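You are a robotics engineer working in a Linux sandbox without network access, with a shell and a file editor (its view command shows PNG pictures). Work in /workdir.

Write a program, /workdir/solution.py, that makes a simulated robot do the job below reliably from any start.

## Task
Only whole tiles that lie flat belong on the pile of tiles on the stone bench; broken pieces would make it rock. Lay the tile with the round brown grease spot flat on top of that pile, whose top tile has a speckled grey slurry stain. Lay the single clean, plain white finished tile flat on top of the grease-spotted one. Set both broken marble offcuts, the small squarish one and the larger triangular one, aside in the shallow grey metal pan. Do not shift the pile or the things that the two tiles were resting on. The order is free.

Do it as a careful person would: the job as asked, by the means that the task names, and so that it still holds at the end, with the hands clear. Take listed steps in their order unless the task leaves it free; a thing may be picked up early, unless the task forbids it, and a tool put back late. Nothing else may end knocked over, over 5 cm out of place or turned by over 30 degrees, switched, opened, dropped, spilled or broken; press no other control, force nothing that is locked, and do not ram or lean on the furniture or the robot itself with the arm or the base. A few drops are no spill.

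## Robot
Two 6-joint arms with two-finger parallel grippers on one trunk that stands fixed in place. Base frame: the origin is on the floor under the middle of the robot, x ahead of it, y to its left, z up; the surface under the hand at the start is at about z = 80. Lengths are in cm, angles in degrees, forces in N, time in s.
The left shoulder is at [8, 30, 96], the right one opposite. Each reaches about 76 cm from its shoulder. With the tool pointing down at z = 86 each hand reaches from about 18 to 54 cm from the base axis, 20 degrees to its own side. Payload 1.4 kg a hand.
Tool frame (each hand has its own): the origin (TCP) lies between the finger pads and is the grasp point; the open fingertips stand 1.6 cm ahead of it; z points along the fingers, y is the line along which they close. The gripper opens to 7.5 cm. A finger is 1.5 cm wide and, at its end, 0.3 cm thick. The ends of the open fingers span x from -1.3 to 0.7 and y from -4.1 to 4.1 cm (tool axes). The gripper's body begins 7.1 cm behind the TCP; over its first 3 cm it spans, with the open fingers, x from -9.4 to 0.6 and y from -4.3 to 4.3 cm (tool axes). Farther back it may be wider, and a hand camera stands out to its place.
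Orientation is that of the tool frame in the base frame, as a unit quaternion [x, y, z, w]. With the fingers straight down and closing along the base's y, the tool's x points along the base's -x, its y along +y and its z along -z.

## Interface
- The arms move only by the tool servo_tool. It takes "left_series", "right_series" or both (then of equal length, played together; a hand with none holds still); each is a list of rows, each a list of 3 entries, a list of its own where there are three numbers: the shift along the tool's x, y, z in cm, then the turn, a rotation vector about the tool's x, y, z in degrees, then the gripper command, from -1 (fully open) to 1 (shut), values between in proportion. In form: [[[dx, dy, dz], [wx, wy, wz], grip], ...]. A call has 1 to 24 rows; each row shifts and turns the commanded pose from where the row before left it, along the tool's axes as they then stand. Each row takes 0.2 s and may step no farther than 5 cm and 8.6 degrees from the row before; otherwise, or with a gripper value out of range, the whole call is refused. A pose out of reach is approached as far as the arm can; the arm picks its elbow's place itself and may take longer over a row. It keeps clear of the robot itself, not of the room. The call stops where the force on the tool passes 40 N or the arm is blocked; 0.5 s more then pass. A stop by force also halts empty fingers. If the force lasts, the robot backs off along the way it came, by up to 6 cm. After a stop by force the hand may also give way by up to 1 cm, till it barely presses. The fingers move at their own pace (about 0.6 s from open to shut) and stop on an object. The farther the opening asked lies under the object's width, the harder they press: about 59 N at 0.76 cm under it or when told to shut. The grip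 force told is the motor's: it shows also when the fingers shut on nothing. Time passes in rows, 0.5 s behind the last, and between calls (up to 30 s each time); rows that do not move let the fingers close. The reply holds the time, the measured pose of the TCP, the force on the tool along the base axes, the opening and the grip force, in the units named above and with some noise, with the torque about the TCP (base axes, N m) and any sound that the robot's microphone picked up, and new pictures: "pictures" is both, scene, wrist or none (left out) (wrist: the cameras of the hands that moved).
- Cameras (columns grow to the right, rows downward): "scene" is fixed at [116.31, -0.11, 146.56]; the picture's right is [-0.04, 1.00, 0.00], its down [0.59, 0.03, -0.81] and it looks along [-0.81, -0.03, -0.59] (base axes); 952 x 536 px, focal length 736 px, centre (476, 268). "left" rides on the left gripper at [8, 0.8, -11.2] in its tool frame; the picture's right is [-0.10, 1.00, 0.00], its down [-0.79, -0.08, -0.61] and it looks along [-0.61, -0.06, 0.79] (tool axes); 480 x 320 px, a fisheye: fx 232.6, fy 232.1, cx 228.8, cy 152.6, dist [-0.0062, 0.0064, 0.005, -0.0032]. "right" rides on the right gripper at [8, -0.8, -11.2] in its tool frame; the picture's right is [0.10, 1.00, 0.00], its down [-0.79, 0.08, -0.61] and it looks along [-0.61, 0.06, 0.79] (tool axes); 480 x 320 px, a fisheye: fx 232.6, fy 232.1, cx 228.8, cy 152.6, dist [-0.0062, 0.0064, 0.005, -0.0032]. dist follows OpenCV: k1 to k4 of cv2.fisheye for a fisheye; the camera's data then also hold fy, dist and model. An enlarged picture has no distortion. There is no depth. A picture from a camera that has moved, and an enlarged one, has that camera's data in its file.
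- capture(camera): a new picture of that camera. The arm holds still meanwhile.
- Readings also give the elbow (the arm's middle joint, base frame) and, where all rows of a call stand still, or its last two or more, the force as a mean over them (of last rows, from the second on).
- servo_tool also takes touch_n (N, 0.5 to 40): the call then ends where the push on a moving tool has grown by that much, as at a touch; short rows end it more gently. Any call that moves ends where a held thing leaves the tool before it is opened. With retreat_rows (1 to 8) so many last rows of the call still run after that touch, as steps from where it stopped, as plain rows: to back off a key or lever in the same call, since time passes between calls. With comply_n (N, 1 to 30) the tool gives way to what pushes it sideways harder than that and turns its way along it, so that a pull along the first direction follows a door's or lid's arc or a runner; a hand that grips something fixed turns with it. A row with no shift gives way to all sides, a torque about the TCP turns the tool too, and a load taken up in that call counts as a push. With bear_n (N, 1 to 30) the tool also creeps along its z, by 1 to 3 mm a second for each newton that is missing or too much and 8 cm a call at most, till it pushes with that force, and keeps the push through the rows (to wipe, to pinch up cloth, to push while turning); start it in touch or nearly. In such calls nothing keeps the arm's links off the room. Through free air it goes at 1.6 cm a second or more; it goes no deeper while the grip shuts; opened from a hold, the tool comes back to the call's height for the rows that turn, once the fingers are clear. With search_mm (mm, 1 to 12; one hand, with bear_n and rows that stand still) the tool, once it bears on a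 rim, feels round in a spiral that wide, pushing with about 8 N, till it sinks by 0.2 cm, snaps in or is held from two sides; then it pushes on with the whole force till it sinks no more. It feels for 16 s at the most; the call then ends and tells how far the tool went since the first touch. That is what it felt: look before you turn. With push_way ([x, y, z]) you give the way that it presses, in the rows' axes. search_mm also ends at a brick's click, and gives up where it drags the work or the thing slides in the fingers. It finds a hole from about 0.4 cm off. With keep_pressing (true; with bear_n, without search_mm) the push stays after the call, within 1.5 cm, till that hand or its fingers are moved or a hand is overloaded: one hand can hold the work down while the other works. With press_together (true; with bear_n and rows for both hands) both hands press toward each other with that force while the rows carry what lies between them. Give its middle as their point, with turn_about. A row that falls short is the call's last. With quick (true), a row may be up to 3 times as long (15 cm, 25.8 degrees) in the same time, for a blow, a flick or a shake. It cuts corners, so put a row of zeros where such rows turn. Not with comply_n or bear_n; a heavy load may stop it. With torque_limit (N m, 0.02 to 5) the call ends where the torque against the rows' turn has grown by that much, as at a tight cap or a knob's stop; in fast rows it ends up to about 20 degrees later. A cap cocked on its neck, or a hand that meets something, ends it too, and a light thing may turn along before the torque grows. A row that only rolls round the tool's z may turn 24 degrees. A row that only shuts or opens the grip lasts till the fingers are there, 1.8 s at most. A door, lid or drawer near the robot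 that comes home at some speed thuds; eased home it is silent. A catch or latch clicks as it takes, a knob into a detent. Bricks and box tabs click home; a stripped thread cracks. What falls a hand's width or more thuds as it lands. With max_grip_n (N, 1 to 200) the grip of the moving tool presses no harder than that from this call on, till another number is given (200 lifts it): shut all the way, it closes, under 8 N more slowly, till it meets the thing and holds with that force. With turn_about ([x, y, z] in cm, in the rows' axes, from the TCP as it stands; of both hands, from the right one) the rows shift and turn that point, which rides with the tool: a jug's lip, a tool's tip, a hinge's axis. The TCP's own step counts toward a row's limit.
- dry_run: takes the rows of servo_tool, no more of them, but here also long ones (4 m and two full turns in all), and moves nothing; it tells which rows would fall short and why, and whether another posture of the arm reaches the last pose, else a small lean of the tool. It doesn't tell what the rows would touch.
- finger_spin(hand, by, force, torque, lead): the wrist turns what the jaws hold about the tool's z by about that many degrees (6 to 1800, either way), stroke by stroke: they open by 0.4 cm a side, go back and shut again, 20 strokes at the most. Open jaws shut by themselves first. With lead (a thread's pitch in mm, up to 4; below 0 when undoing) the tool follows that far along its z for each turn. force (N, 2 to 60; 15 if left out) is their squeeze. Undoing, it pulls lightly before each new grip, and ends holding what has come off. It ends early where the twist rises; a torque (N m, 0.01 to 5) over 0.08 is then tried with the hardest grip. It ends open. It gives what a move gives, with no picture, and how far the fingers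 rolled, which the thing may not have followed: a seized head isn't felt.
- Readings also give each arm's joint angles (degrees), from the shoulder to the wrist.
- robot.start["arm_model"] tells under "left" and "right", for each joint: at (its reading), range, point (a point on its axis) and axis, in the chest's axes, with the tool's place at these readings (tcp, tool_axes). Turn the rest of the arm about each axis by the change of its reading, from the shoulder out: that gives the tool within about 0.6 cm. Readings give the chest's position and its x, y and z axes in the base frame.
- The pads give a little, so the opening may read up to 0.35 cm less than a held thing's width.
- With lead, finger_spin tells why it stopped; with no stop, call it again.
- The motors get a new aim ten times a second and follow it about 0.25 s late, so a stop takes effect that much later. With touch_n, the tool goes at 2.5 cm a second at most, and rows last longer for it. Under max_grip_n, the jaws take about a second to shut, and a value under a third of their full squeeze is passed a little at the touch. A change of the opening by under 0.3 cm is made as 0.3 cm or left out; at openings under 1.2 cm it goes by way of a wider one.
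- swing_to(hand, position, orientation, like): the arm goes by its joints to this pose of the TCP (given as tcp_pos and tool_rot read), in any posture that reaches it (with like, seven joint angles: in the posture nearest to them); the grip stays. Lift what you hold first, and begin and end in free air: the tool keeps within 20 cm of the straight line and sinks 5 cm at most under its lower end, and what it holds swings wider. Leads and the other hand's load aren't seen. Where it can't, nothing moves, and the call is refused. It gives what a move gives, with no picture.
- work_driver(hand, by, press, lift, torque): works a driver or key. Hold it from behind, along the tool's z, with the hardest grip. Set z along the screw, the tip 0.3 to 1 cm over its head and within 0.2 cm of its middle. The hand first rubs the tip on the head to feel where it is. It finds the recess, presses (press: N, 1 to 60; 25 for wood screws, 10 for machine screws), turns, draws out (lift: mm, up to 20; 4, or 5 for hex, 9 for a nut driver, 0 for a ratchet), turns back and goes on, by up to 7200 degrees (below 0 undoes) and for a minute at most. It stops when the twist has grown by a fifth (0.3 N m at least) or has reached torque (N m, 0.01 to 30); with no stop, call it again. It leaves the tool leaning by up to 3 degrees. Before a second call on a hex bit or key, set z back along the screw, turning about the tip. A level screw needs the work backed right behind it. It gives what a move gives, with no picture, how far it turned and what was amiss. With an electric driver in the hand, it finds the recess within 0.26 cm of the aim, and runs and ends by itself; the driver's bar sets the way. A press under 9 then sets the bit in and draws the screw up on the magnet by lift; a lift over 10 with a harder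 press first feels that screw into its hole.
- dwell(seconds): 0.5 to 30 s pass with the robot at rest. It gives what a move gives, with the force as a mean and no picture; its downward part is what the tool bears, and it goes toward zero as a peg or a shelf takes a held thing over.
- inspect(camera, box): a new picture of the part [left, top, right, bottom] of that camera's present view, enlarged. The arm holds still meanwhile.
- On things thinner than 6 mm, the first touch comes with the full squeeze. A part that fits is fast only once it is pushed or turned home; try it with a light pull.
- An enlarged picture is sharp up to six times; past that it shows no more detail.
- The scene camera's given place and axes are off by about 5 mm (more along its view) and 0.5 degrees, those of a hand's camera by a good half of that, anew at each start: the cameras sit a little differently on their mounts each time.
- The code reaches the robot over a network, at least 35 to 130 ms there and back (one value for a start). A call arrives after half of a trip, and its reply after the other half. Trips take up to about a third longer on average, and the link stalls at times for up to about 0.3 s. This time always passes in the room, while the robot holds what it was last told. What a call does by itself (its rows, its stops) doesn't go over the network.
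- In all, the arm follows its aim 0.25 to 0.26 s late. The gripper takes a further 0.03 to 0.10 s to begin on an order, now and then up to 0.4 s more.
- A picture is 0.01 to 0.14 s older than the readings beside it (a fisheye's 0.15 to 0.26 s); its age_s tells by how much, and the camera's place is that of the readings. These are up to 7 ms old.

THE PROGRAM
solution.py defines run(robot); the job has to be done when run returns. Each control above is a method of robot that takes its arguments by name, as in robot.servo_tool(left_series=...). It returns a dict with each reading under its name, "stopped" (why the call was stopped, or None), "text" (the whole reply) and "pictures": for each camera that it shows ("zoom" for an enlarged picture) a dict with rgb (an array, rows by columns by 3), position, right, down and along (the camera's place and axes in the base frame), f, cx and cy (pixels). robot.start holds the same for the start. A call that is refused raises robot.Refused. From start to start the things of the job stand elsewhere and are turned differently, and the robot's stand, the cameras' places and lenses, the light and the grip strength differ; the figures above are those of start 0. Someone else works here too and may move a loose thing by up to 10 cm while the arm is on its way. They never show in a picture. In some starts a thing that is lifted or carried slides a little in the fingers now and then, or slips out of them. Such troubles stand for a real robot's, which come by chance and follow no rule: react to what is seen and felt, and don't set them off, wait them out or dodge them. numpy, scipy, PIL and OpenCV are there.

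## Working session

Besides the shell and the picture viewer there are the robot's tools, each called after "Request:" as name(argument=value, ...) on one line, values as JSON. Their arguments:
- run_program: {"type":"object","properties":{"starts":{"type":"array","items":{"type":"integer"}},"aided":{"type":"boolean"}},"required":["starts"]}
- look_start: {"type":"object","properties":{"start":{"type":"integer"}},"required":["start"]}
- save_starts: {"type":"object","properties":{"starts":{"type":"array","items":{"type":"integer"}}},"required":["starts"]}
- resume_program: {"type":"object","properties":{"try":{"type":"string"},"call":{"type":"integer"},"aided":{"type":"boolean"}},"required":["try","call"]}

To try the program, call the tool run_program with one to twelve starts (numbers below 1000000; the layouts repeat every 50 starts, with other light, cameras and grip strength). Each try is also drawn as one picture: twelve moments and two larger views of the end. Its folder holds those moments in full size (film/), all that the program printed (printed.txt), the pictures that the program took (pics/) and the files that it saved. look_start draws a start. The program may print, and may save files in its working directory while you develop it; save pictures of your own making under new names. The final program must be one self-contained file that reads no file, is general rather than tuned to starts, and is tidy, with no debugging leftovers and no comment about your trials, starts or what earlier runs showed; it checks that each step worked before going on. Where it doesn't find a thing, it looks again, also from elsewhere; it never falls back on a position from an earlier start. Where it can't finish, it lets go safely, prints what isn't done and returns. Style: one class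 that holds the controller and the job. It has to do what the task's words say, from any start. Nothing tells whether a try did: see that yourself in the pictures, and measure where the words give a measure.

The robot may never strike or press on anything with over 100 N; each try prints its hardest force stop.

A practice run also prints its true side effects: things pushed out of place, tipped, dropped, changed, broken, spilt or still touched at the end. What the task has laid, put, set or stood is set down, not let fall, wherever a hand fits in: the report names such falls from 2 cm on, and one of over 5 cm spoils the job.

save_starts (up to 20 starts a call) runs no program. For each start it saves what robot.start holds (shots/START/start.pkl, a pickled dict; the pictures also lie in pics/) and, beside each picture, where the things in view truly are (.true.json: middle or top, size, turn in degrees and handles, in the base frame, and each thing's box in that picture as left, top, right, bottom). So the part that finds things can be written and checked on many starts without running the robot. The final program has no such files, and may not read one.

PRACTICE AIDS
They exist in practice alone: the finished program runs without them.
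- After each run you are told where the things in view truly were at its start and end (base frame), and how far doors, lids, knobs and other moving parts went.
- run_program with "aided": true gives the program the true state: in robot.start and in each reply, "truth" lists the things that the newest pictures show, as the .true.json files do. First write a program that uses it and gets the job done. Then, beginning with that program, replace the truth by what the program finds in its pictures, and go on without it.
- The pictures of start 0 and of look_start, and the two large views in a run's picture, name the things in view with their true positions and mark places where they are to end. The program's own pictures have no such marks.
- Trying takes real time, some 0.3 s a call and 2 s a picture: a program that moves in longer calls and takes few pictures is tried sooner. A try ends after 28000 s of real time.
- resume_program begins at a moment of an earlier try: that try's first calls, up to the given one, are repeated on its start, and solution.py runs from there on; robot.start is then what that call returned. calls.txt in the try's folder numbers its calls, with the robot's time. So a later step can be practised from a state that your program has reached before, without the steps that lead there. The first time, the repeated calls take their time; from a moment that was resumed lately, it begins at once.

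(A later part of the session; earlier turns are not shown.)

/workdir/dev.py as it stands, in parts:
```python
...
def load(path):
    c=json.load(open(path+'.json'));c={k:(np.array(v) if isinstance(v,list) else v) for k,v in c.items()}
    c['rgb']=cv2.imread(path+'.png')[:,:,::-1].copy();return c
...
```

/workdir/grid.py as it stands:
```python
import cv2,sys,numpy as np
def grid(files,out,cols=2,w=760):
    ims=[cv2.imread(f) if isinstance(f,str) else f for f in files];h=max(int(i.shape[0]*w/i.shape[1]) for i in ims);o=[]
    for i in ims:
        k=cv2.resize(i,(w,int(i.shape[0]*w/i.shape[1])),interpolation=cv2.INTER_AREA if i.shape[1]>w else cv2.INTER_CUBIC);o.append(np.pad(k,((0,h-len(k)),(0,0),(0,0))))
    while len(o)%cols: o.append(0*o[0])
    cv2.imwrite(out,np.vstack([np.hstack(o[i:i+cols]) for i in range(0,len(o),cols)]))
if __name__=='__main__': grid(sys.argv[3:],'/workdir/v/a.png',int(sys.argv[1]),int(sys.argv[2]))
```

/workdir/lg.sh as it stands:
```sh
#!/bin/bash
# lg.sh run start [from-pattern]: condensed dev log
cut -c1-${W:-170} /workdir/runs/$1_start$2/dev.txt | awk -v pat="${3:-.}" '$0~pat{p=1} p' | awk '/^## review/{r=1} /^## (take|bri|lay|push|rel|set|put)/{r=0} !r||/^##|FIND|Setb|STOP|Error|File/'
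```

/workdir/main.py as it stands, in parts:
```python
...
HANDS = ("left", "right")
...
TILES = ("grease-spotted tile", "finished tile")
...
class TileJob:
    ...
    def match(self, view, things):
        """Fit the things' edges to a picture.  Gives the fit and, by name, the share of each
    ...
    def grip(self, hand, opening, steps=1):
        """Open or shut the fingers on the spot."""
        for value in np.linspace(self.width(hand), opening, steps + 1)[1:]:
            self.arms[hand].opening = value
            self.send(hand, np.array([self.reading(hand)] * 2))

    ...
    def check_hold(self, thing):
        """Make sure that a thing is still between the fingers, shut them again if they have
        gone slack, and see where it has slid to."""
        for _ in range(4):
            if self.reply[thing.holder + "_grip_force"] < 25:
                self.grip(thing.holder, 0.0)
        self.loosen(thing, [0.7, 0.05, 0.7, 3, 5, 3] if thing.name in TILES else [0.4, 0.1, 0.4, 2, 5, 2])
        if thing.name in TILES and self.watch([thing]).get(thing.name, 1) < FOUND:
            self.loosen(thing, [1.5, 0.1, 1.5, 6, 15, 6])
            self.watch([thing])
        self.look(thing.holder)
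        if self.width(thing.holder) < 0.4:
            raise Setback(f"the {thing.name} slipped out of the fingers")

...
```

Request:
run_program(starts=[56,61,63,64,66,7,10,39,12,25], aided=true)

```text
start 56: the program ran to its end; ended at 580 s after 414 calls; force stops 0; side effects: none; picture: runs/019_start56/film.png
truly, at the start (base frame, cm): grease-spotted tile middle [58.5, -20.2, 87.5], turned 90.0 degrees; slurry-stained tile middle [59.0, 0.0, 90.5], turned 90.0 degrees; finished tile middle [56.4, 22.5, 93.0], turned 90.0 degrees; marble offcut middle [45.3, 0.7, 80.5], turned 107.0 degrees; settling pan middle [41.4, -15.4, 81.1], turned 170.0 degrees; marble offcut middle [40.3, -34.0, 80.5], turned -94.0 degrees; drying rack middle [59.0, -25.0, 83.5], turned 90.0 degrees; spare polishing wheel middle [56.5, 22.9, 86.2], turned 90.0 degrees; raw tile middle [59.0, 0.0, 88.5], turned 90.0 degrees; raw tile middle [59.0, 0.0, 89.5], turned 90.0 degrees; raw tile middle [59.0, 0.0, 87.5], turned 90.0 degrees; raw tile middle [59.0, 0.0, 84.5], turned 90.0 degrees; raw tile middle [59.0, 0.0, 83.5], turned 90.0 degrees; raw tile middle [59.0, 0.0, 82.5], turned 90.0 degrees; raw tile middle [59.0, 0.0, 81.5], turned 90.0 degrees; raw tile middle [59.0, 0.0, 80.5], turned 90.0 degrees
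truly, at the end (base frame, cm): grease-spotted tile middle [58.8, 0.1, 91.4], turned 91.0 degrees; slurry-stained tile middle [59.2, 0.0, 90.5], turned 90.0 degrees; finished tile middle [58.6, -0.2, 92.4], turned 90.0 degrees; marble offcut middle [42.6, -11.3, 80.9], turned 73.0 degrees; settling pan middle [41.4, -15.4, 81.1], turned 170.0 degrees; marble offcut middle [39.8, -17.0, 80.9], turned 8.0 degrees; drying rack middle [59.0, -25.0, 83.5], turned 90.0 degrees; spare polishing wheel middle [56.5, 22.9, 86.3], turned 90.0 degrees
truly, parts that move: green belt button slides from 0 (shut) to 5 (open) mm: -0 at the start, -0 to -0 on the way, -0 at the end
   STOPPED 57 stopped in row 5 (right hand): the held thing left the tool; the commanded pose is now the measured one
Setback: the right hand was stopped: stopped in row 5 (right hand): the held thing left the tool; the commanded pose is now the measured one
Setback: the small offcut is not where it was
   STOPPED 136 stopped in row 2 (right hand): the held thing left the tool; the commanded pose is now the measured one
   STOPPED 268 stopped in row 2 (right hand): the held thing left the tool; the commanded pose is now the measured one
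   STOPPED 310 stopped in row 5 (right hand): the held thing left the tool; the commanded pose is now the measured one
Setback: the right hand was stopped: stopped in row 5 (right hand): the held thing left the tool; the commanded pose is now the measured one
Done.
END calls 414 t=580 cpu 152

start 61: the program ran to its end; ended at 1074 s after 764 calls; force stops 0; side effects: tile wax was dropped, not set down; finished tile was let fall 9 cm into its place; picture: runs/019_start61/film.png
truly, at the start (base frame, cm): grease-spotted tile middle [58.5, -15.2, 87.5], turned 90.0 degrees; slurry-stained tile middle [59.0, 5.0, 90.5], turned 90.0 degrees; finished tile middle [56.4, 27.5, 93.0], turned 90.0 degrees; marble offcut middle [37.0, 6.3, 80.5], turned 37.0 degrees; settling pan middle [41.6, -6.9, 81.1], turned 0.0 degrees; marble offcut middle [42.5, -30.6, 80.5], turned -23.0 degrees; drying rack middle [59.0, -20.0, 83.5], turned 90.0 degrees; spare polishing wheel middle [56.5, 27.9, 86.2], turned 90.0 degrees; batch card middle [68.0, -53.0, 80.1], turned -90.0 degrees; raw tile middle [59.0, 5.0, 88.5], turned 90.0 degrees; raw tile middle [59.0, 5.0, 89.5], turned 90.0 degrees; raw tile middle [59.0, 5.0, 87.5], turned 90.0 degrees; raw tile middle [59.0, 5.0, 84.5], turned 90.0 degrees; raw tile middle [59.0, 5.0, 83.5], turned 90.0 degrees; raw tile middle [59.0, 5.0, 82.5], turned 90.0 degrees; raw tile middle [59.0, 5.0, 81.5], turned 90.0 degrees
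truly, at the end (base frame, cm): grease-spotted tile middle [58.8, 5.3, 91.5], turned 91.0 degrees; slurry-stained tile middle [59.1, 5.0, 90.5], turned 90.0 degrees; finished tile middle [61.2, 20.8, 85.6], turned 107.0 degrees; marble offcut middle [39.0, -3.7, 80.9], turned 27.0 degrees; settling pan middle [41.6, -6.9, 81.1], turned 0.0 degrees; marble offcut middle [41.6, -8.2, 80.9], turned 87.0 degrees; spare polishing wheel middle [56.5, 27.9, 86.3], turned 90.0 degrees; drying rack middle [59.0, -20.0, 83.5], turned 90.0 degrees
truly, parts that move: green belt button slides from 0 (shut) to 5 (open) mm: -0 at the start, -0 to -0 on the way, -0 at the end
Setback: the triangular offcut is not where it was
   STOPPED 190 stopped in row 6 (right hand): the held thing left the tool; the commanded pose is now the measured one
Setback: the right hand was stopped: stopped in row 6 (right hand): the held thing left the tool; the commanded pose is now the measured one
Setback: no way to pinch the finished tile
Setback: no way to pinch the finished tile
Setback: no way to pinch the finished tile
Setback: no way to pinch the finished tile
Setback: no way to pinch the finished tile
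Setback: no way to pinch the finished tile
Setback: no way to pinch the finished tile
Setback: no way to pinch the finished tile
Setback: no way to pinch the finished tile
Setback: no way to pinch the finished tile
Setback: no way to pinch the finished tile
Setback: no way to pinch the finished tile
Setback: no way to pinch the finished tile
Setback: no way to pinch the finished tile
Setback: no way to pinch the finished tile
Setback: no way to pinch the finished tile
Setback: no way to pinch the finished tile
Setback: no way to pinch the finished tile
Setback: no way to pinch the finished tile
Not done: finished tile
END calls 764 t=1074 cpu 379

start 63: the program ran to its end; ended at 411 s after 308 calls; force stops 0; side effects: none; picture: runs/019_start63/film.png
truly, at the start (base frame, cm): grease-spotted tile middle [53.5, -15.2, 87.5], turned 90.0 degrees; slurry-stained tile middle [54.0, 5.0, 90.5], turned 90.0 degrees; finished tile middle [51.4, 27.5, 93.0], turned 90.0 degrees; marble offcut middle [38.9, 4.4, 80.5], turned -103.0 degrees; settling pan middle [37.0, -9.0, 81.1], turned 180.0 degrees; marble offcut middle [36.6, -32.0, 80.5], turned 48.0 degrees; drying rack middle [54.0, -20.0, 83.5], turned 90.0 degrees; spare polishing wheel middle [51.5, 27.9, 86.2], turned 90.0 degrees; batch card middle [63.0, -53.0, 80.1], turned -90.0 degrees; raw tile middle [54.0, 5.0, 89.5], turned 90.0 degrees; raw tile middle [54.0, 5.0, 88.5], turned 90.0 degrees; raw tile middle [54.0, 5.0, 87.5], turned 90.0 degrees; raw tile middle [54.0, 5.0, 84.5], turned 90.0 degrees; raw tile middle [54.0, 5.0, 83.5], turned 90.0 degrees; raw tile middle [54.0, 5.0, 82.5], turned 90.0 degrees; raw tile middle [54.0, 5.0, 81.5], turned 90.0 degrees
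truly, at the end (base frame, cm): grease-spotted tile middle [53.8, 5.2, 91.4], turned 91.0 degrees; slurry-stained tile middle [54.2, 5.0, 90.4], turned 90.0 degrees; finished tile middle [53.4, 5.2, 92.4], turned 92.0 degrees; marble offcut middle [34.7, -4.9, 80.9], turned -61.0 degrees; settling pan middle [37.0, -9.0, 81.1], turned 180.0 degrees; marble offcut middle [37.0, -9.4, 80.9], turned 83.0 degrees; spare polishing wheel middle [51.5, 27.9, 86.3], turned 90.0 degrees; drying rack middle [54.0, -20.0, 83.5], turned 90.0 degrees; batch card middle [63.0, -53.0, 80.1], turned -90.0 degrees
truly, parts that move: green belt button slides from 0 (shut) to 5 (open) mm: -0 at the start, -0 to -0 on the way, -0 at the end
   STOPPED 90 stopped in row 5 (right hand): the held thing left the tool; the commanded pose is now the measured one
Setback: the right hand was stopped: stopped in row 5 (right hand): the held thing left the tool; the commanded pose is now the measured one
Done.
END calls 308 t=411 cpu 109

start 64: the program ran to its end; ended at 461 s after 351 calls; force stops 0; side effects: none; picture: runs/019_start64/film.png
truly, at the start (base frame, cm): grease-spotted tile middle [58.5, -15.2, 87.5], turned 90.0 degrees; slurry-stained tile middle [59.0, 5.0, 90.5], turned 90.0 degrees; finished tile middle [56.4, 27.5, 93.0], turned 90.0 degrees; marble offcut middle [51.2, 15.4, 80.5], turned 156.0 degrees; settling pan middle [42.8, -7.2, 81.1], turned 0.0 degrees; marble offcut middle [37.9, -36.8, 80.5], turned -163.0 degrees; drying rack middle [59.0, -20.0, 83.5], turned 90.0 degrees; spare polishing wheel middle [56.5, 27.9, 86.2], turned 90.0 degrees; batch card middle [68.0, -53.0, 80.1], turned -90.0 degrees; raw tile middle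 [59.0, 5.0, 88.5], turned 90.0 degrees; raw tile middle [59.0, 5.0, 89.5], turned 90.0 degrees; raw tile middle [59.0, 5.0, 87.5], turned 90.0 degrees; raw tile middle [59.0, 5.0, 84.5], turned 90.0 degrees; raw tile middle [59.0, 5.0, 83.5], turned 90.0 degrees; raw tile middle [59.0, 5.0, 82.5], turned 90.0 degrees; raw tile middle [59.0, 5.0, 81.5], turned 90.0 degrees
truly, at the end (base frame, cm): grease-spotted tile middle [58.7, 5.1, 91.4], turned 90.0 degrees; slurry-stained tile middle [59.2, 5.0, 90.4], turned 90.0 degrees; finished tile middle [58.5, 4.7, 92.4], turned 90.0 degrees; marble offcut middle [43.3, -2.6, 80.9], turned 154.0 degrees; settling pan middle [42.8, -7.2, 81.1], turned 0.0 degrees; marble offcut middle [40.9, -9.2, 80.9], turned 137.0 degrees; spare polishing wheel middle [56.5, 27.9, 86.3], turned 90.0 degrees; drying rack middle [59.0, -20.0, 83.5], turned 90.0 degrees
Setback: no way to take the small offcut to the pan
Setback: the small offcut is not where it was
Done.
END calls 351 t=461 cpu 119

start 66: the program ran to its end; ended at 339 s after 260 calls; force stops 0; side effects: none; picture: runs/019_start66/film.png
truly, at the start (base frame, cm): grease-spotted tile middle [63.5, -20.2, 87.5], turned 90.0 degrees; slurry-stained tile middle [64.0, 0.0, 90.5], turned 90.0 degrees; finished tile middle [61.4, 22.5, 93.0], turned 90.0 degrees; marble offcut middle [45.1, 5.1, 80.5], turned 123.0 degrees; settling pan middle [47.0, -14.0, 81.1], turned 180.0 degrees; marble offcut middle [47.0, -31.7, 80.5], turned 128.0 degrees; spare polishing wheel middle [61.5, 22.9, 86.2], turned 90.0 degrees; drying rack middle [64.0, -25.0, 83.5], turned 90.0 degrees; raw tile middle [64.0, 0.0, 88.5], turned 90.0 degrees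; raw tile middle [64.0, 0.0, 89.5], turned 90.0 degrees; raw tile middle [64.0, 0.0, 87.5], turned 90.0 degrees; raw tile middle [64.0, 0.0, 84.5], turned 90.0 degrees; raw tile middle [64.0, 0.0, 83.5], turned 90.0 degrees; raw tile middle [64.0, 0.0, 82.5], turned 90.0 degrees; raw tile middle [64.0, 0.0, 81.5], turned 90.0 degrees; raw tile middle [64.0, 0.0, 80.5], turned 90.0 degrees
truly, at the end (base frame, cm): grease-spotted tile middle [64.0, 0.0, 91.4], turned 90.0 degrees; slurry-stained tile middle [64.2, 0.0, 90.4], turned 90.0 degrees; finished tile middle [64.0, -0.2, 92.4], turned 90.0 degrees; marble offcut middle [48.4, -10.4, 80.9], turned 135.0 degrees; settling pan middle [47.0, -14.0, 81.1], turned 180.0 degrees; marble offcut middle [44.7, -15.1, 80.9], turned 140.0 degrees; spare polishing wheel middle [61.5, 22.9, 86.3], turned 90.0 degrees; drying rack middle [64.0, -25.0, 83.5], turned 90.0 degrees
Done.
END calls 260 t=339 cpu 86

start 7: the program ran to its end; ended at 413 s after 306 calls; force stops 0; side effects: none; picture: runs/019_start7/film.png
truly, at the start (base frame, cm): grease-spotted tile middle [58.5, -15.2, 87.5], turned 90.0 degrees; slurry-stained tile middle [59.0, 5.0, 90.5], turned 90.0 degrees; finished tile middle [56.4, 27.5, 93.0], turned 90.0 degrees; marble offcut middle [45.1, -3.6, 80.5], turned 164.0 degrees; settling pan middle [41.8, -17.2, 81.1], turned 171.0 degrees; marble offcut middle [39.4, -35.2, 80.5], turned 50.0 degrees; drying rack middle [59.0, -20.0, 83.5], turned 90.0 degrees; spare polishing wheel middle [56.5, 27.9, 86.2], turned 90.0 degrees; batch card middle [68.0, -53.0, 80.1], turned -90.0 degrees; raw tile middle [59.0, 5.0, 88.5], turned 90.0 degrees; raw tile middle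 [59.0, 5.0, 89.5], turned 90.0 degrees; raw tile middle [59.0, 5.0, 87.5], turned 90.0 degrees; raw tile middle [59.0, 5.0, 84.5], turned 90.0 degrees; raw tile middle [59.0, 5.0, 83.5], turned 90.0 degrees; raw tile middle [59.0, 5.0, 82.5], turned 90.0 degrees; raw tile middle [59.0, 5.0, 81.5], turned 90.0 degrees
truly, at the end (base frame, cm): grease-spotted tile middle [58.8, 5.3, 91.4], turned 90.0 degrees; slurry-stained tile middle [59.2, 5.0, 90.4], turned 90.0 degrees; finished tile middle [58.3, 5.7, 92.4], turned 91.0 degrees; marble offcut middle [43.9, -13.4, 80.9], turned -134.0 degrees; settling pan middle [41.8, -17.2, 81.1], turned 171.0 degrees; marble offcut middle [40.3, -18.9, 80.9], turned 18.0 degrees; spare polishing wheel middle [56.5, 27.9, 86.3], turned 90.0 degrees; drying rack middle [59.0, -20.0, 83.5], turned 90.0 degrees
Setback: the triangular offcut is not where it was
Done.
END calls 306 t=413 cpu 103

start 10: the program ran to its end; ended at 438 s after 347 calls; force stops 0; side effects: none; picture: runs/019_start10/film.png
truly, at the start (base frame, cm): grease-spotted tile middle [58.5, -10.2, 87.5], turned 90.0 degrees; slurry-stained tile middle [59.0, 10.0, 90.5], turned 90.0 degrees; finished tile middle [56.4, 32.5, 93.0], turned 90.0 degrees; marble offcut middle [35.5, 11.8, 80.5], turned -115.0 degrees; settling pan middle [40.3, -3.1, 81.1], turned -6.0 degrees; marble offcut middle [51.1, -29.1, 80.5], turned 13.0 degrees; spare polishing wheel middle [56.5, 32.9, 86.2], turned 90.0 degrees; drying rack middle [59.0, -15.0, 83.5], turned 90.0 degrees; raw tile middle [59.0, 10.0, 89.5], turned 90.0 degrees; raw tile middle [59.0, 10.0, 88.5], turned 90.0 degrees; raw tile middle [59.0, 10.0, 87.5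], turned 90.0 degrees; raw tile middle [59.0, 10.0, 84.5], turned 90.0 degrees; raw tile middle [59.0, 10.0, 83.5], turned 90.0 degrees; raw tile middle [59.0, 10.0, 82.5], turned 90.0 degrees; raw tile middle [59.0, 10.0, 81.5], turned 90.0 degrees; raw tile middle [60.5, 10.0, 86.5], turned 90.0 degrees
truly, at the end (base frame, cm): grease-spotted tile middle [58.5, 9.8, 91.4], turned 90.0 degrees; slurry-stained tile middle [59.2, 10.0, 90.4], turned 90.0 degrees; finished tile middle [57.7, 10.0, 92.4], turned 90.0 degrees; marble offcut middle [38.5, 0.0, 80.9], turned -161.0 degrees; settling pan middle [40.3, -3.1, 81.1], turned -6.0 degrees; marble offcut middle [39.9, -5.1, 80.9], turned 85.0 degrees; spare polishing wheel middle [56.5, 32.9, 86.3], turned 90.0 degrees; batch card middle [68.0, -48.0, 80.1], turned -90.0 degrees; rubber stamp middle [69.0, -59.0, 83.9], turned -90.0 degrees
truly, parts that move: bench scale tare button slides from 0 (shut) to 2 (open) mm: -0 at the start, -0 to -0 on the way, -0 at the end
Setback: the fingers did not close on the triangular offcut
Done.
END calls 347 t=438 cpu 100

start 39: the program ran to its end; ended at 526 s after 410 calls; force stops 0; side effects: none; picture: runs/019_start39/film.png
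truly, at the start (base frame, cm): grease-spotted tile middle [58.5, -15.2, 87.5], turned 90.0 degrees; slurry-stained tile middle [59.0, 5.0, 90.5], turned 90.0 degrees; finished tile middle [56.4, 27.5, 93.0], turned 90.0 degrees; marble offcut middle [38.1, 15.2, 80.5], turned 49.0 degrees; settling pan middle [41.7, -8.0, 81.1], turned -165.0 degrees; marble offcut middle [42.3, -34.6, 80.5], turned -44.0 degrees; drying rack middle [59.0, -20.0, 83.5], turned 90.0 degrees; spare polishing wheel middle [56.5, 27.9, 86.2], turned 90.0 degrees; batch card middle [68.0, -53.0, 80.1], turned -90.0 degrees; raw tile middle [59.0, 5.0, 88.5], turned 90.0 degrees; raw tile middle [59.0, 5.0, 89.5], turned 90.0 degrees; raw tile middle [59.0, 5.0, 87.5], turned 90.0 degrees; raw tile middle [59.0, 5.0, 84.5], turned 90.0 degrees; raw tile middle [59.0, 5.0, 83.5], turned 90.0 degrees; raw tile middle [59.0, 5.0, 82.5], turned 90.0 degrees; raw tile middle [59.0, 5.0, 81.5], turned 90.0 degrees
truly, at the end (base frame, cm): grease-spotted tile middle [58.9, 5.1, 91.4], turned 90.0 degrees; slurry-stained tile middle [59.2, 5.0, 90.4], turned 90.0 degrees; finished tile middle [58.4, 5.4, 92.4], turned 90.0 degrees; marble offcut middle [41.3, -4.7, 80.9], turned 52.0 degrees; settling pan middle [41.7, -8.0, 81.1], turned -165.0 degrees; marble offcut middle [40.4, -9.5, 80.9], turned 32.0 degrees; spare polishing wheel middle [56.5, 27.9, 86.3], turned 90.0 degrees; drying rack middle [59.0, -20.0, 83.5], turned 90.0 degrees; batch card middle [68.0, -53.0, 80.1], turned -90.0 degrees
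Setback: the triangular offcut is not where it was
Setback: the triangular offcut is not where it was
Setback: the triangular offcut is not where it was
Done.
END calls 410 t=526 cpu 123

start 12: the program ran to its end; ended at 513 s after 366 calls; force stops 0; side effects: none; picture: runs/019_start12/film.png
truly, at the start (base frame, cm): grease-spotted tile middle [53.5, -15.2, 87.5], turned 90.0 degrees; slurry-stained tile middle [54.0, 5.0, 90.5], turned 90.0 degrees; finished tile middle [51.4, 27.5, 93.0], turned 90.0 degrees; marble offcut middle [41.9, 4.7, 80.5], turned -68.0 degrees; settling pan middle [37.0, -9.0, 81.1], turned 180.0 degrees; marble offcut middle [32.0, -23.9, 80.5], turned -86.0 degrees; drying rack middle [54.0, -20.0, 83.5], turned 90.0 degrees; spare polishing wheel middle [51.5, 27.9, 86.2], turned 90.0 degrees; batch card middle [63.0, -53.0, 80.1], turned -90.0 degrees; raw tile middle [54.0, 5.0, 88.5], turned 90.0 degrees; raw tile middle [54.0, 5.0, 89.5], turned 90.0 degrees; raw tile middle [54.0, 5.0, 87.5], turned 90.0 degrees; raw tile middle [54.0, 5.0, 84.5], turned 90.0 degrees; raw tile middle [54.0, 5.0, 83.5], turned 90.0 degrees; raw tile middle [54.0, 5.0, 82.5], turned 90.0 degrees; raw tile middle [54.0, 5.0, 81.5], turned 90.0 degrees
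truly, at the end (base frame, cm): grease-spotted tile middle [53.9, 5.1, 91.4], turned 90.0 degrees; slurry-stained tile middle [54.3, 5.0, 90.4], turned 90.0 degrees; finished tile middle [53.6, 5.1, 92.4], turned 91.0 degrees; marble offcut middle [35.6, -13.0, 80.9], turned 47.0 degrees; settling pan middle [37.0, -9.0, 81.1], turned -180.0 degrees; marble offcut middle [38.9, -6.2, 80.9], turned -37.0 degrees; spare polishing wheel middle [51.5, 27.9, 86.3], turned 90.0 degrees; drying rack middle [54.0, -20.0, 83.5], turned 90.0 degrees; batch card middle [63.0, -53.0, 80.1], turned -90.0 degrees; green belt button middle [63.0, 69.0, 88.2], slid to -0.0 (shut 0.0, open 0.5); rubber stamp middle [64.0, -64.0, 83.9], turned -90.0 degrees
truly, parts that move: green belt button slides from 0 (shut) to 5 (open) mm: -0 at the start, -0 to -0 on the way, -0 at the end
Setback: the fingers did not close on the small offcut
Setback: no way to rake the small offcut into the open
Done.
END calls 366 t=513 cpu 147

start 25: the program ran to its end; ended at 472 s after 361 calls; force stops 0; side effects: none; picture: runs/019_start25/film.png
truly, at the start (base frame, cm): grease-spotted tile middle [63.5, -15.2, 87.5], turned 90.0 degrees; slurry-stained tile middle [64.0, 5.0, 90.5], turned 90.0 degrees; finished tile middle [61.4, 27.5, 93.0], turned 90.0 degrees; marble offcut middle [52.8, 5.0, 80.5], turned -110.0 degrees; settling pan middle [46.2, -8.0, 81.1], turned 2.0 degrees; marble offcut middle [54.5, -36.7, 80.5], turned -52.0 degrees; spare polishing wheel middle [61.5, 27.9, 86.2], turned 90.0 degrees; drying rack middle [64.0, -20.0, 83.5], turned 90.0 degrees; raw tile middle [64.0, 5.0, 88.5], turned 90.0 degrees; raw tile middle [64.0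, 5.0, 89.5], turned 90.0 degrees; raw tile middle [64.0, 5.0, 87.5], turned 90.0 degrees; raw tile middle [64.0, 5.0, 84.5], turned 90.0 degrees; raw tile middle [64.0, 5.0, 83.5], turned 90.0 degrees; raw tile middle [64.0, 5.0, 82.5], turned 90.0 degrees; raw tile middle [64.0, 5.0, 81.5], turned 90.0 degrees; raw tile middle [64.0, 5.0, 80.5], turned 90.0 degrees
truly, at the end (base frame, cm): grease-spotted tile middle [64.1, 4.2, 91.4], turned 90.0 degrees; slurry-stained tile middle [64.2, 5.0, 90.4], turned 90.0 degrees; finished tile middle [63.5, 4.4, 92.4], turned 89.0 degrees; marble offcut middle [43.7, -11.3, 80.9], turned -98.0 degrees; settling pan middle [46.2, -8.0, 81.1], turned 2.0 degrees; marble offcut middle [46.6, -6.4, 80.9], turned -40.0 degrees; spare polishing wheel middle [61.5, 27.9, 86.3], turned 90.0 degrees
truly, parts that move: bench scale tare button slides from 0 (shut) to 2 (open) mm: -0 at the start, -0 to -0 on the way, -0 at the end
Setback: the grease-spotted tile is not where it was
Setback: the grease-spotted tile is not where it was
Setback: no way to push the grease-spotted tile into line
Done.
END calls 361 t=472 cpu 114
```

```bash
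cd /workdir; W=190 ./lg.sh 019 61 "take_tile 1[5-9]" | grep -v "^ obs.*\(rack\|wheel\|tria\|smal\)" | head -50; sed -n '178,193p' runs/019_start61/calls.txt | cut -c1-150
```

```text
## take_tile 167 t=226 ['finished tile']
 reach right call 169 [ 45.61  23.77 100.81] miss [ 0.11 -0.05 -0.08  0.01 -0.14  0.04] F [1.4, 4.4, 1.2] w 3.15
 obs 170 r d0.1 grea 1.00 [ 0.2  -0.25 -0.32]/-0.4 | fini 0.67 [ 0.12 -0.12 -0.18]/0.0
 reach right call 173 [45.62 23.78 92.83] miss [-0.13  0.13 -0.17  0.07  0.11  0.14] F [-1.2, -5.1, 1.0] w 3.15
 obs 174 r d0.1 grea 0.80 [ 0.19 -0.25 -0.32]/-0.3 | fini 0.64 [ 0.13 -0.12 -0.17]/0.0
 reach right call 175 [47.01 23.82 92.67] miss [ 0.08 -0.2  -0.11 -0.49  0.09 -0.36] F [-6.5, -10.3, 3.7] w 3.15
 reach right call 176 [48.57 23.8  92.75] miss [-0.02  0.01  0.1   0.12  0.15  0.02] F [-5.9, -9.1, 4.4] w 3.15
 reach right call 177 [50.13 23.78 92.83] miss [ 0.09 -0.01  0.07  0.14 -0.15  0.29] F [-6.9, -12.9, 3.4] w 3.15
 obs 178 r d0.1 grea 1.00 [ 0.18 -0.24 -0.33]/-0.3 | fini 1.00 [ 0.12 -0.12 -0.16]/0.0
 grip right call 184 0.0 -> 0.99 36.1 moved [ 0.03  0.11  0.11  0.11 -0.11  0.  ] F [-2.5, -3.5, 1.0]
 bear right call 185 1.0 moved [ 0.31  0.39  0.76  1.05 -0.48 -0.2 ] F [-5.5, -9.0, -1.5] 36.3
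## lay_tile 185 t=260 ['finished tile']
 reach right call 187 [50.59 24.26 97.28] miss [ 0.06  0.02  0.15  0.11 -0.    0.12] F [9.0, 16.8, -8.7] w 0.99
 obs 188 s  fini 0.70 [ 0.64 -0.13 -0.2 ]/2.2 tilt 1.9/1
 obs 189 r d0.0 grea 0.25 [ 0.18 -0.24 -0.33]/-0.3
 obs 189 r d0.0 fini 0.77 [ 0.56 -0.02 -0.28]/2.2 tilt 1.9/1
   STOPPED 190 stopped in row 6 (right hand): the held thing left the tool; the commanded pose is now the measured one
Setback: the right hand was stopped: stopped in row 6 (right hand): the held thing left the tool; the commanded pose is now the measured one
## review 191 t=265 []
FIND pan 216 8 True [-0.1 -0.1  0. ]/0.0
FIND triangular offcut 216 8 True [-0. -1.  0.]/-1.0
FIND finished tile 216 8 True [ -1.39 -16.25   6.55]/-17.0 tilt 0.0/63
## bring 216 t=294 ['triangular offcut']
## rake_offcut 216 t=294 ['triangular offcut']
 reach right call 218 [ 52.67 -36.61  89.72] miss [ 0.05 -0.05 -0.01  0.15 -0.1  -0.14] F [-0.9, -0.6, 1.3] w 1.4
 obs 219 r d0.1 grea 0.76 [ 0.21 -0.35 -0.35]/-0.1 | fini 0.28 [ -1.39 -16.25   6.55]/-17.0 tilt 0.0/63
 reach right call 221 [ 51.81 -36.55  90.23] miss [ 0.02  0.04 -0.08  0.03  0.15  0.15] F [1.0, 0.1, -1.5] w 1.4
 reach right call 224 [ 55.21 -37.87  86.16] miss [ 0.04  0.04  0.1   0.1  -0.07  0.12] F [-4.4, 1.5, 0.7] w 1.4
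 reach right call 227 [ 55.21 -37.86  84.15] miss [ 0.06  0.05  0.02  0.17 -0.1  -0.07] F [2.0, 0.2, 1.9] w 1.4
 reach right call 229 [ 55.21 -37.87  82.14] miss [-0.1   0.05 -0.04  0.05 -0.01  0.14] F [0.2, -0.7, 2.4] w 1.4
 reach right call 231 [ 55.22 -37.87  82.14] miss [-0.06 -0.02 -0.09 -0.05  0.29 -0.02] F [-1.0, -0.9, 0.5] w 1.4
 reach right call 232 [ 53.97 -36.85  82.04] miss [ 0.11 -0.22 -0.07 -0.12 -0.49  0.19] F [6.8, -1.4, -2.3] w 1.4
 reach right call 233 [ 52.78 -35.8   82.04] miss [ 0.2  -0.01  0.12  0.06 -0.27 -0.13] F [4.2, -0.1, -1.0] w 1.4
 reach right call 234 [ 51.6  -34.76  82.04] miss [ 0.21 -0.1   0.28 -0.38 -0.6  -0.21] F [5.8, -1.6, -0.4] w 1.4
 reach right call 235 [ 50.41 -33.72  82.04] miss [ 0.23 -0.01  0.24 -0.17 -0.69 -0.3 ] F [3.1, -1.4, -0.4] w 1.4
 reach right call 236 [ 49.22 -32.68  82.04] miss [ 0.2  -0.06  0.22 -0.08 -0.33 -0.01] F [4.2, -1.6, -1.6] w 1.4
 reach right call 237 [ 48.03 -31.64  82.04] miss [ 0.03  0.07  0.16  0.3   0.05 -0.01] F [4.0, -1.3, -0.8] w 1.4
 reach right call 238 [ 46.85 -30.59  82.04] miss [ 0.1  -0.04  0.13  0.23 -0.16 -0.19] F [4.5, -0.2, -0.2] w 1.4
 reach right call 239 [ 45.66 -29.55  82.04] miss [ 0.08 -0.04  0.07 -0.15 -0.76  0.01] F [4.2, -0.6, -0.8] w 1.43
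 reach right call 241 [ 44.47 -28.51  82.04] miss [-0.09 -0.02  0.01 -0.18  0.35 -0.15] F [-2.5, 0.5, 3.1] w 1.43
 reach right call 242 [ 45.13 -29.19  82.05] miss [-0.4   0.48 -0.21  0.9   1.13  1.06] F [-6.0, 0.8, 4.3] w 1.4
 reach right call 244 [ 44.73 -28.71  85.84] miss [ 0.1   0.04 -0.   -0.06  0.18  0.  ] F [1.3, -0.6, -2.3] w 1.4
 reach right call 246 [ 41.38 -27.56  90.04] miss [-0.13 -0.03 -0.13 -0.12  0.1   0.07] F [-0.8, 0.2, 1.1] w 1.4
FIND triangular offcut 247 1 True [-0.4 -1.2  0. ]/3.0
## take_offcut 247 t=340 ['triangular offcut']
 reach right call 249 [ 40.35 -25.07  91.25] miss [ 0.09  0.01 -0.    0.1  -0.13  0.11] F [4.5, 0.2, 0.9] w 7.5
 obs 250 r d0.2 grea 0.97 [ 0.34 -0.33 -0.33]/-0.1 | fini 0.96 [ -2.77 -16.48   5.89]/-17.0 tilt 0.2/63
 reach right call 252 [ 41.27 -25.11  85.87] miss [-0.05 -0.03 -0.16  0.04  0.43  0.03] F [-7.7, -0.7, 0.0] w 7.5
 obs 253 r d0.1 grea 1.00 [ 0.31 -0.37 -0.33]/-0.1 | fini 1.00 [ -2.28 -16.07   5.69]/-17.6 tilt 0.3/63
 reach right call 255 [ 41.23 -25.17  83.87] miss [ 0.01  0.02  0.03 -0.16 -0.19 -0.22] F [-3.1, 0.8, 1.1] w 7.5
178 251.8 s capture
179 252.9 s servo_tool
180 254.1 s servo_tool
181 255.0 s servo_tool
182 256.2 s servo_tool
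183 257.3 s servo_tool
184 258.3 s servo_tool
185 259.8 s servo_tool
186 261.0 s servo_tool
187 261.9 s servo_tool
188 262.0 s inspect
189 262.1 s capture
190 264.4 s servo_tool
191 265.4 s dwell
192 270.8 s servo_tool
193 272.1 s servo_tool
```

View /workdir/runs/019_start61/film.png

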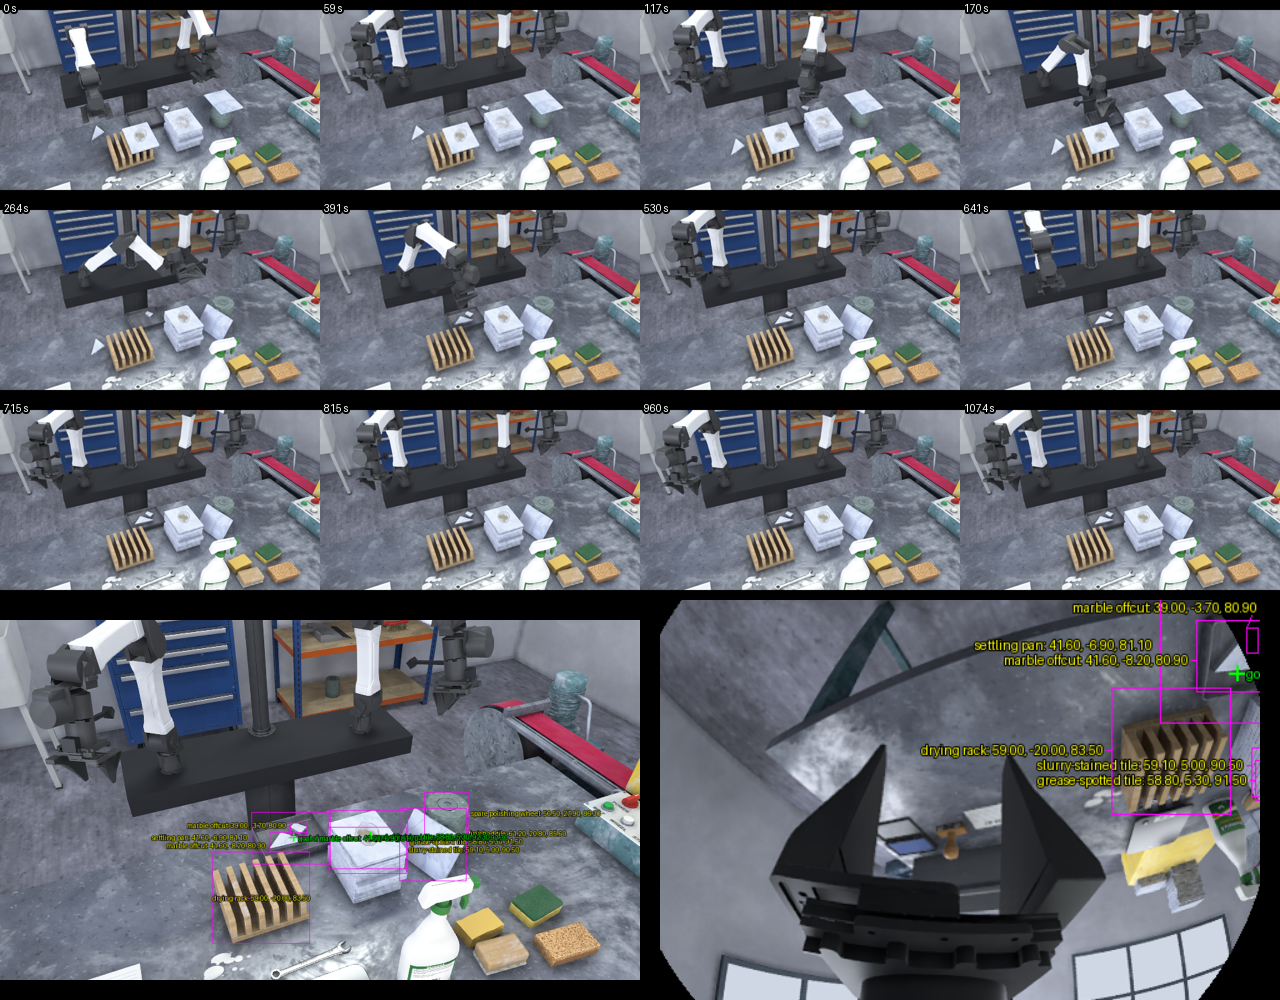

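```bash
cd /workdir; for r in 019_start56 019_start63; do echo == $r; grep -v "^ obs" runs/$r/dev.txt | grep -B3 -A3 "STOPPED" | cut -c1-150; done; for d in runs/019_*; do echo -n "${d##*_}: "; grep "^ grip.* 0.0 -> 0.9" $d/dev.txt | awk '{printf "%s %s  ", $2, $8}'; echo; done; ls runs/019_start61/pics | grep -E "^(178|188|189)"; python grid.py 3 520 runs/019_start61/o0178_right.jpg runs/019_start61/o0188_scene.jpg runs/019_start61/o0189_right.jpg
```

```text
== 019_start56
 reach right call 49 [ 40.54 -33.92  81.74] miss [-0.05 -0.06 -0.01 -0.1   0.07 -0.01] F [-0.8, -0.9, -1.2] w 7.49
 grip right call 53 0.0 -> 4.8 51.1 moved [ 0.09  0.04  0.13 -0.    0.    0.  ] F [-0.4, -0.3, -0.4]
 reach right call 55 [ 40.58 -33.93  85.94] miss [ 0.08  0.03 -0.01 -0.   -0.03  0.16] F [-0.2, -0.3, -2.5] w 4.8
   STOPPED 57 stopped in row 5 (right hand): the held thing left the tool; the commanded pose is now the measured one
Setback: the right hand was stopped: stopped in row 5 (right hand): the held thing left the tool; the commanded pose is now the measured one
## review 58 t=89 []
 reach right call 60 [ 30. -44. 102.] miss [-0.08  0.01 -0.03  0.07  0.16 -0.1 ] F [-0.7, 0.3, -0.3] w 0.0
--
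 reach right call 126 [ 49.81 -15.82  89.1 ] miss [ 0.01  0.07  0.17  0.24 -0.14  0.03] F [-4.1, -1.7, 3.7] w 6.59
 reach right call 127 [ 51.32 -15.74  89.05] miss [ 0.08  0.06 -0.15  0.12 -0.03 -0.13] F [-2.3, -0.2, 3.9] w 6.59
 reach right call 130 [ 52.82 -15.66  89.  ] miss [-0.08 -0.05 -0.05  0.05 -0.05  0.27] F [3.1, 1.6, -3.4] w 6.59
   STOPPED 136 stopped in row 2 (right hand): the held thing left the tool; the commanded pose is now the measured one
 grip right call 137 0.0 -> 0.99 48.9 moved [-0.18 -0.05 -0.16 -0.23  0.23  0.02] F [-0.9, -0.2, -0.9]
 bear right call 138 1.0 moved [ 0.13 -0.    0.19 -0.19 -0.3  -0.03] F [-3.2, -1.4, -2.9] 48.2
## lay_tile 138 t=217 ['grease-spotted tile']
--
 reach right call 260 [ 42.11 -27.14  83.56] miss [ 0.02  0.01 -0.01  0.08  0.    0.1 ] F [3.3, -0.3, 0.6] w 6.46
 reach right call 264 [ 42.11 -27.14  81.56] miss [-0.06 -0.01 -0.07  0.18 -0.01 -0.21] F [-1.9, 0.3, -0.5] w 6.46
 reach right call 267 [ 42.11 -27.14  81.56] miss [ 0.13  0.1   0.04 -0.06 -0.1   0.05] F [0.9, -0.7, 1.3] w 6.46
   STOPPED 268 stopped in row 2 (right hand): the held thing left the tool; the commanded pose is now the measured one
 grip right call 271 0.0 -> 4.8 47.3 moved [-0.03 -0.04 -0.01  0.   -0.   -0.09] F [0.1, 0.2, -0.1]
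 reach right call 272 [ 42.21 -27.08  85.78] miss [ 0.03  0.    0.05 -0.14 -0.2   0.  ] F [0.8, -0.8, -3.3] w 4.8
 reach right call 275 [ 39.05 -17.76  86.11] miss [ 0.02 -0.05 -0.07 -0.06 -0.21  0.16] F [1.4, -1.1, 0.8] w 4.8
--
 reach right call 302 [38.71  2.34 81.76] miss [-0.03  0.04 -0.   -0.03 -0.1   0.07] F [-1.8, -2.0, -1.8] w 5.5
 reach right call 305 [38.72  2.36 81.76] miss [-0.1   0.01 -0.12 -0.04 -0.08  0.18] F [0.8, -0.1, 1.7] w 5.5
 grip right call 309 0.0 -> 2.53 51.1 moved [-0.07 -0.03 -0.12 -0.   -0.    0.  ] F [-1.3, -0.5, 0.7]
   STOPPED 310 stopped in row 5 (right hand): the held thing left the tool; the commanded pose is now the measured one
Setback: the right hand was stopped: stopped in row 5 (right hand): the held thing left the tool; the commanded pose is now the measured one
## review 311 t=437 []
 reach right call 313 [ 30. -44. 102.] miss [-0.1  -0.01 -0.    0.2   0.05  0.01] F [0.7, 1.5, 0.0] w 0.0
== 019_start63
 reach right call 83 [38.79  3.5  81.78] miss [ 0.05  0.07 -0.03 -0.04 -0.15 -0.23] F [-1.2, -1.2, 0.8] w 5.5
 reach right call 85 [38.8   3.5  81.78] miss [ 0.03  0.04  0.01  0.12 -0.    0.3 ] F [2.6, 4.1, 0.4] w 5.5
 grip right call 89 0.0 -> 2.62 55.0 moved [-0.11 -0.12 -0.09  0.01  0.16  0.01] F [0.2, 1.2, 0.1]
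   STOPPED 90 stopped in row 5 (right hand): the held thing left the tool; the commanded pose is now the measured one
Setback: the right hand was stopped: stopped in row 5 (right hand): the held thing left the tool; the commanded pose is now the measured one
## review 91 t=126 []
 reach right call 93 [ 30. -44. 102.] miss [-0.11 -0.07 -0.11  0.03  0.23  0.09] F [-1.6, 1.8, -1.4] w 0.0
start10: right 55.7  left 53.7  
start12: right 47.8  right 31.3  
start25: right 60.2  left 38.1  
start39: right 54.3  left 55.9  
start56: right 48.9  left 32.0  
start61: right 57.9  right 36.1  
start63: right 54.0  right 50.1  
start64: right 47.3  left 53.1  
start66: right 51.0  left 32.0  
start7: right 45.4  left 47.4  
178_zoom.json
178_zoom.png
```

View /workdir/v/a.png

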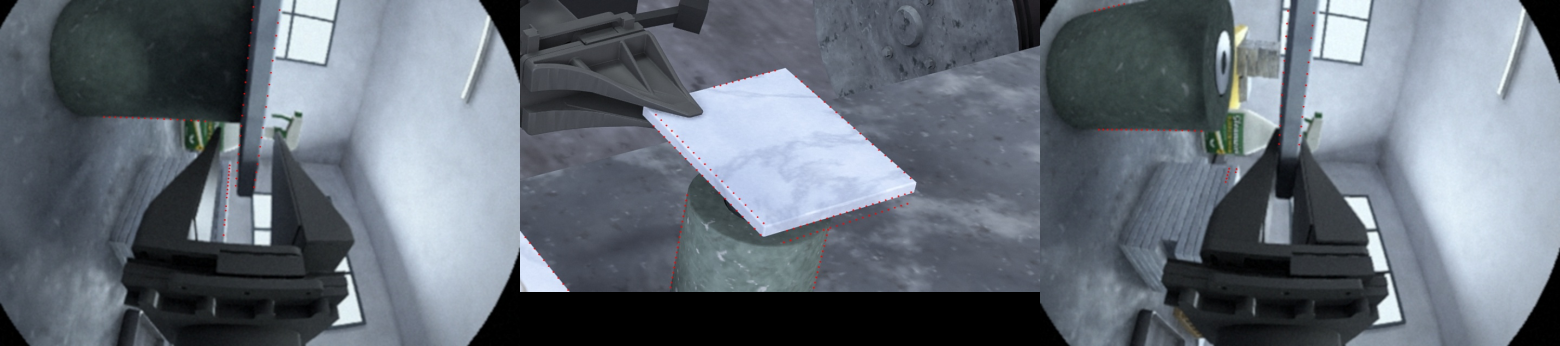

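```bash
cd /workdir; cat > t41.py <<'E'
from off import *
import glob,re
for p in sorted(glob.glob('/workdir/runs/019_*/log.pkl')):
    st,log=pickle.load(open(p,'rb'));out=''
    for c,a,r,n,d in log:
        for h in HANDS:
            L=d['arms'][h].load
            if L is not None and L.name in TILES and c=='capture': out+=' %s%s:%.0f/%.2f'%(L.name[0],h[0],r[h+'_grip_force'],r[h+'_width'])
    t=open(p.replace('log.pkl','dev.txt')).read().split('\n')
    ws=[[l for l in t[:i] if l.startswith(' reach')][-1].split()[-1] for i,l in enumerate(t) if re.match(r' grip.* 0.0 -> 0.9',l)]
    print(p.split('_')[1][:7],ws,out)
E
python t41.py; python - <<'E'
import pickle
st,log=pickle.load(open('/workdir/runs/019_start61/log.pkl','rb'))
print([k for k in log[-1][2]]);print(st['text'][:1500] if 'text' in st else '')
E
```

```text
start10 ['4.3', '5.49']  gr:56/0.98 gr:56/0.98 gr:55/0.98 fl:54/0.98 fl:54/0.98 fl:54/0.98
start12 ['5.49', '3.22']  gr:48/0.98 gr:48/0.98 gr:48/0.98 fr:32/0.99 fr:32/0.99 fr:32/0.99
start25 ['3.19', '3.25']  gr:60/0.98 gr:60/0.98 gr:59/0.98 fl:38/0.98 fl:38/0.98 fl:38/0.98
start39 ['4.29', '5.43']  gr:54/0.99 gr:54/0.99 gr:54/0.99 fl:56/0.99 fl:56/0.99 fl:56/0.99
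start56 ['6.59', '3.14']  gr:48/0.99 gr:49/0.99 gr:49/0.99 fl:51/0.99 fl:51/0.99 fl:51/0.99
start61 ['4.3', '3.15']  gr:58/0.99 gr:58/0.99 gr:58/0.99 fr:36/0.99
start63 ['5.42', '3.19']  gr:54/0.99 gr:54/0.99 gr:54/0.99 fr:59/0.99 fr:59/0.99 fr:59/0.99
start64 ['5.5', '5.5']  gr:48/0.97 gr:48/0.97 gr:47/0.97 fl:52/0.97 fl:52/0.97 fl:52/0.97
start66 ['4.28', '3.19']  gr:51/0.98 gr:51/0.98 gr:51/0.98 fl:32/0.98 fl:32/0.98 fl:32/0.98
start7/ ['5.49', '5.51']  gr:46/0.99 gr:45/0.99 gr:45/0.99 fl:47/0.99 fl:47/0.99 fl:47/0.99
['stopped', 't', 'left_tcp_pos', 'left_tool_rot', 'left_contact_force', 'left_moment', 'left_width', 'left_grip_force', 'left_joint angles', 'left_elbow', 'right_tcp_pos', 'right_tool_rot', 'right_contact_force', 'right_moment', 'right_width', 'right_grip_force', 'right_joint angles', 'right_elbow', 'chest position', 'chest axes', 'truth', 'pictures', 'arm_model', "left joints allow a turn about the tool's z of", "right joints allow a turn about the tool's z of", 'taken', '3.44 times; it has an f, cx and cy of its own', '4.16 times; it has an f, cx and cy of its own', '3.70 times; it has an f, cx and cy of its own', '3.13 times; it has an f, cx and cy of its own', '6.09 times; it has an f, cx and cy of its own', 'left_mean force', 'right_mean force', 'left hand out of reach, approached as far as the arm can', '3.37 times; it has an f, cx and cy of its own', '3.88 times; it has an f, cx and cy of its own', '3.86 times; it has an f, cx and cy of its own', '3.72 times; it has an f, cx and cy of its own', '4.19 times; it has an f, cx and cy of its own', 'stopped in row 6 (right hand)']
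t: 0.0
left_tcp_pos: [30.55, 29.97, 88.46]
left_tool_rot: [0.002, 1.0, -0.005, 0.001]
left_contact_force: [-0.1, -0.3, -0.1]
left_moment: [0.0, 0.01, 0.0]
left_width: 7.5
left_grip_force: 0.1
left_joint angles: [-0.1, 7.9, 0.0, 118.4, 53.6, 89.5, -0.3]
left_elbow: [11.6, 30.01, 122.1]
right_tcp_pos: [39.56, -29.97, 88.44]
right_tool_rot: [-0.005, 1.0, -0.004, -0.004]
right_contact_force: [-0.3, 0.2, -0.7]
right_moment: [-0.02, 0.03, 0.0]
right_width: 7.5
right_grip_force: 0.0
right_joint angles: [0.3, 26.8, 0.0, 93.3, 60.2, 90.4, -0.3]
right_elbow: [19.93, -29.89, 119.6]
chest position: [-0.0, 0.01, 95.99]
chest axes: [[1.0, 0.0, 0.0], [0.0, 1.0, 0.0], [0.0, 0.0, 1.0]]
```

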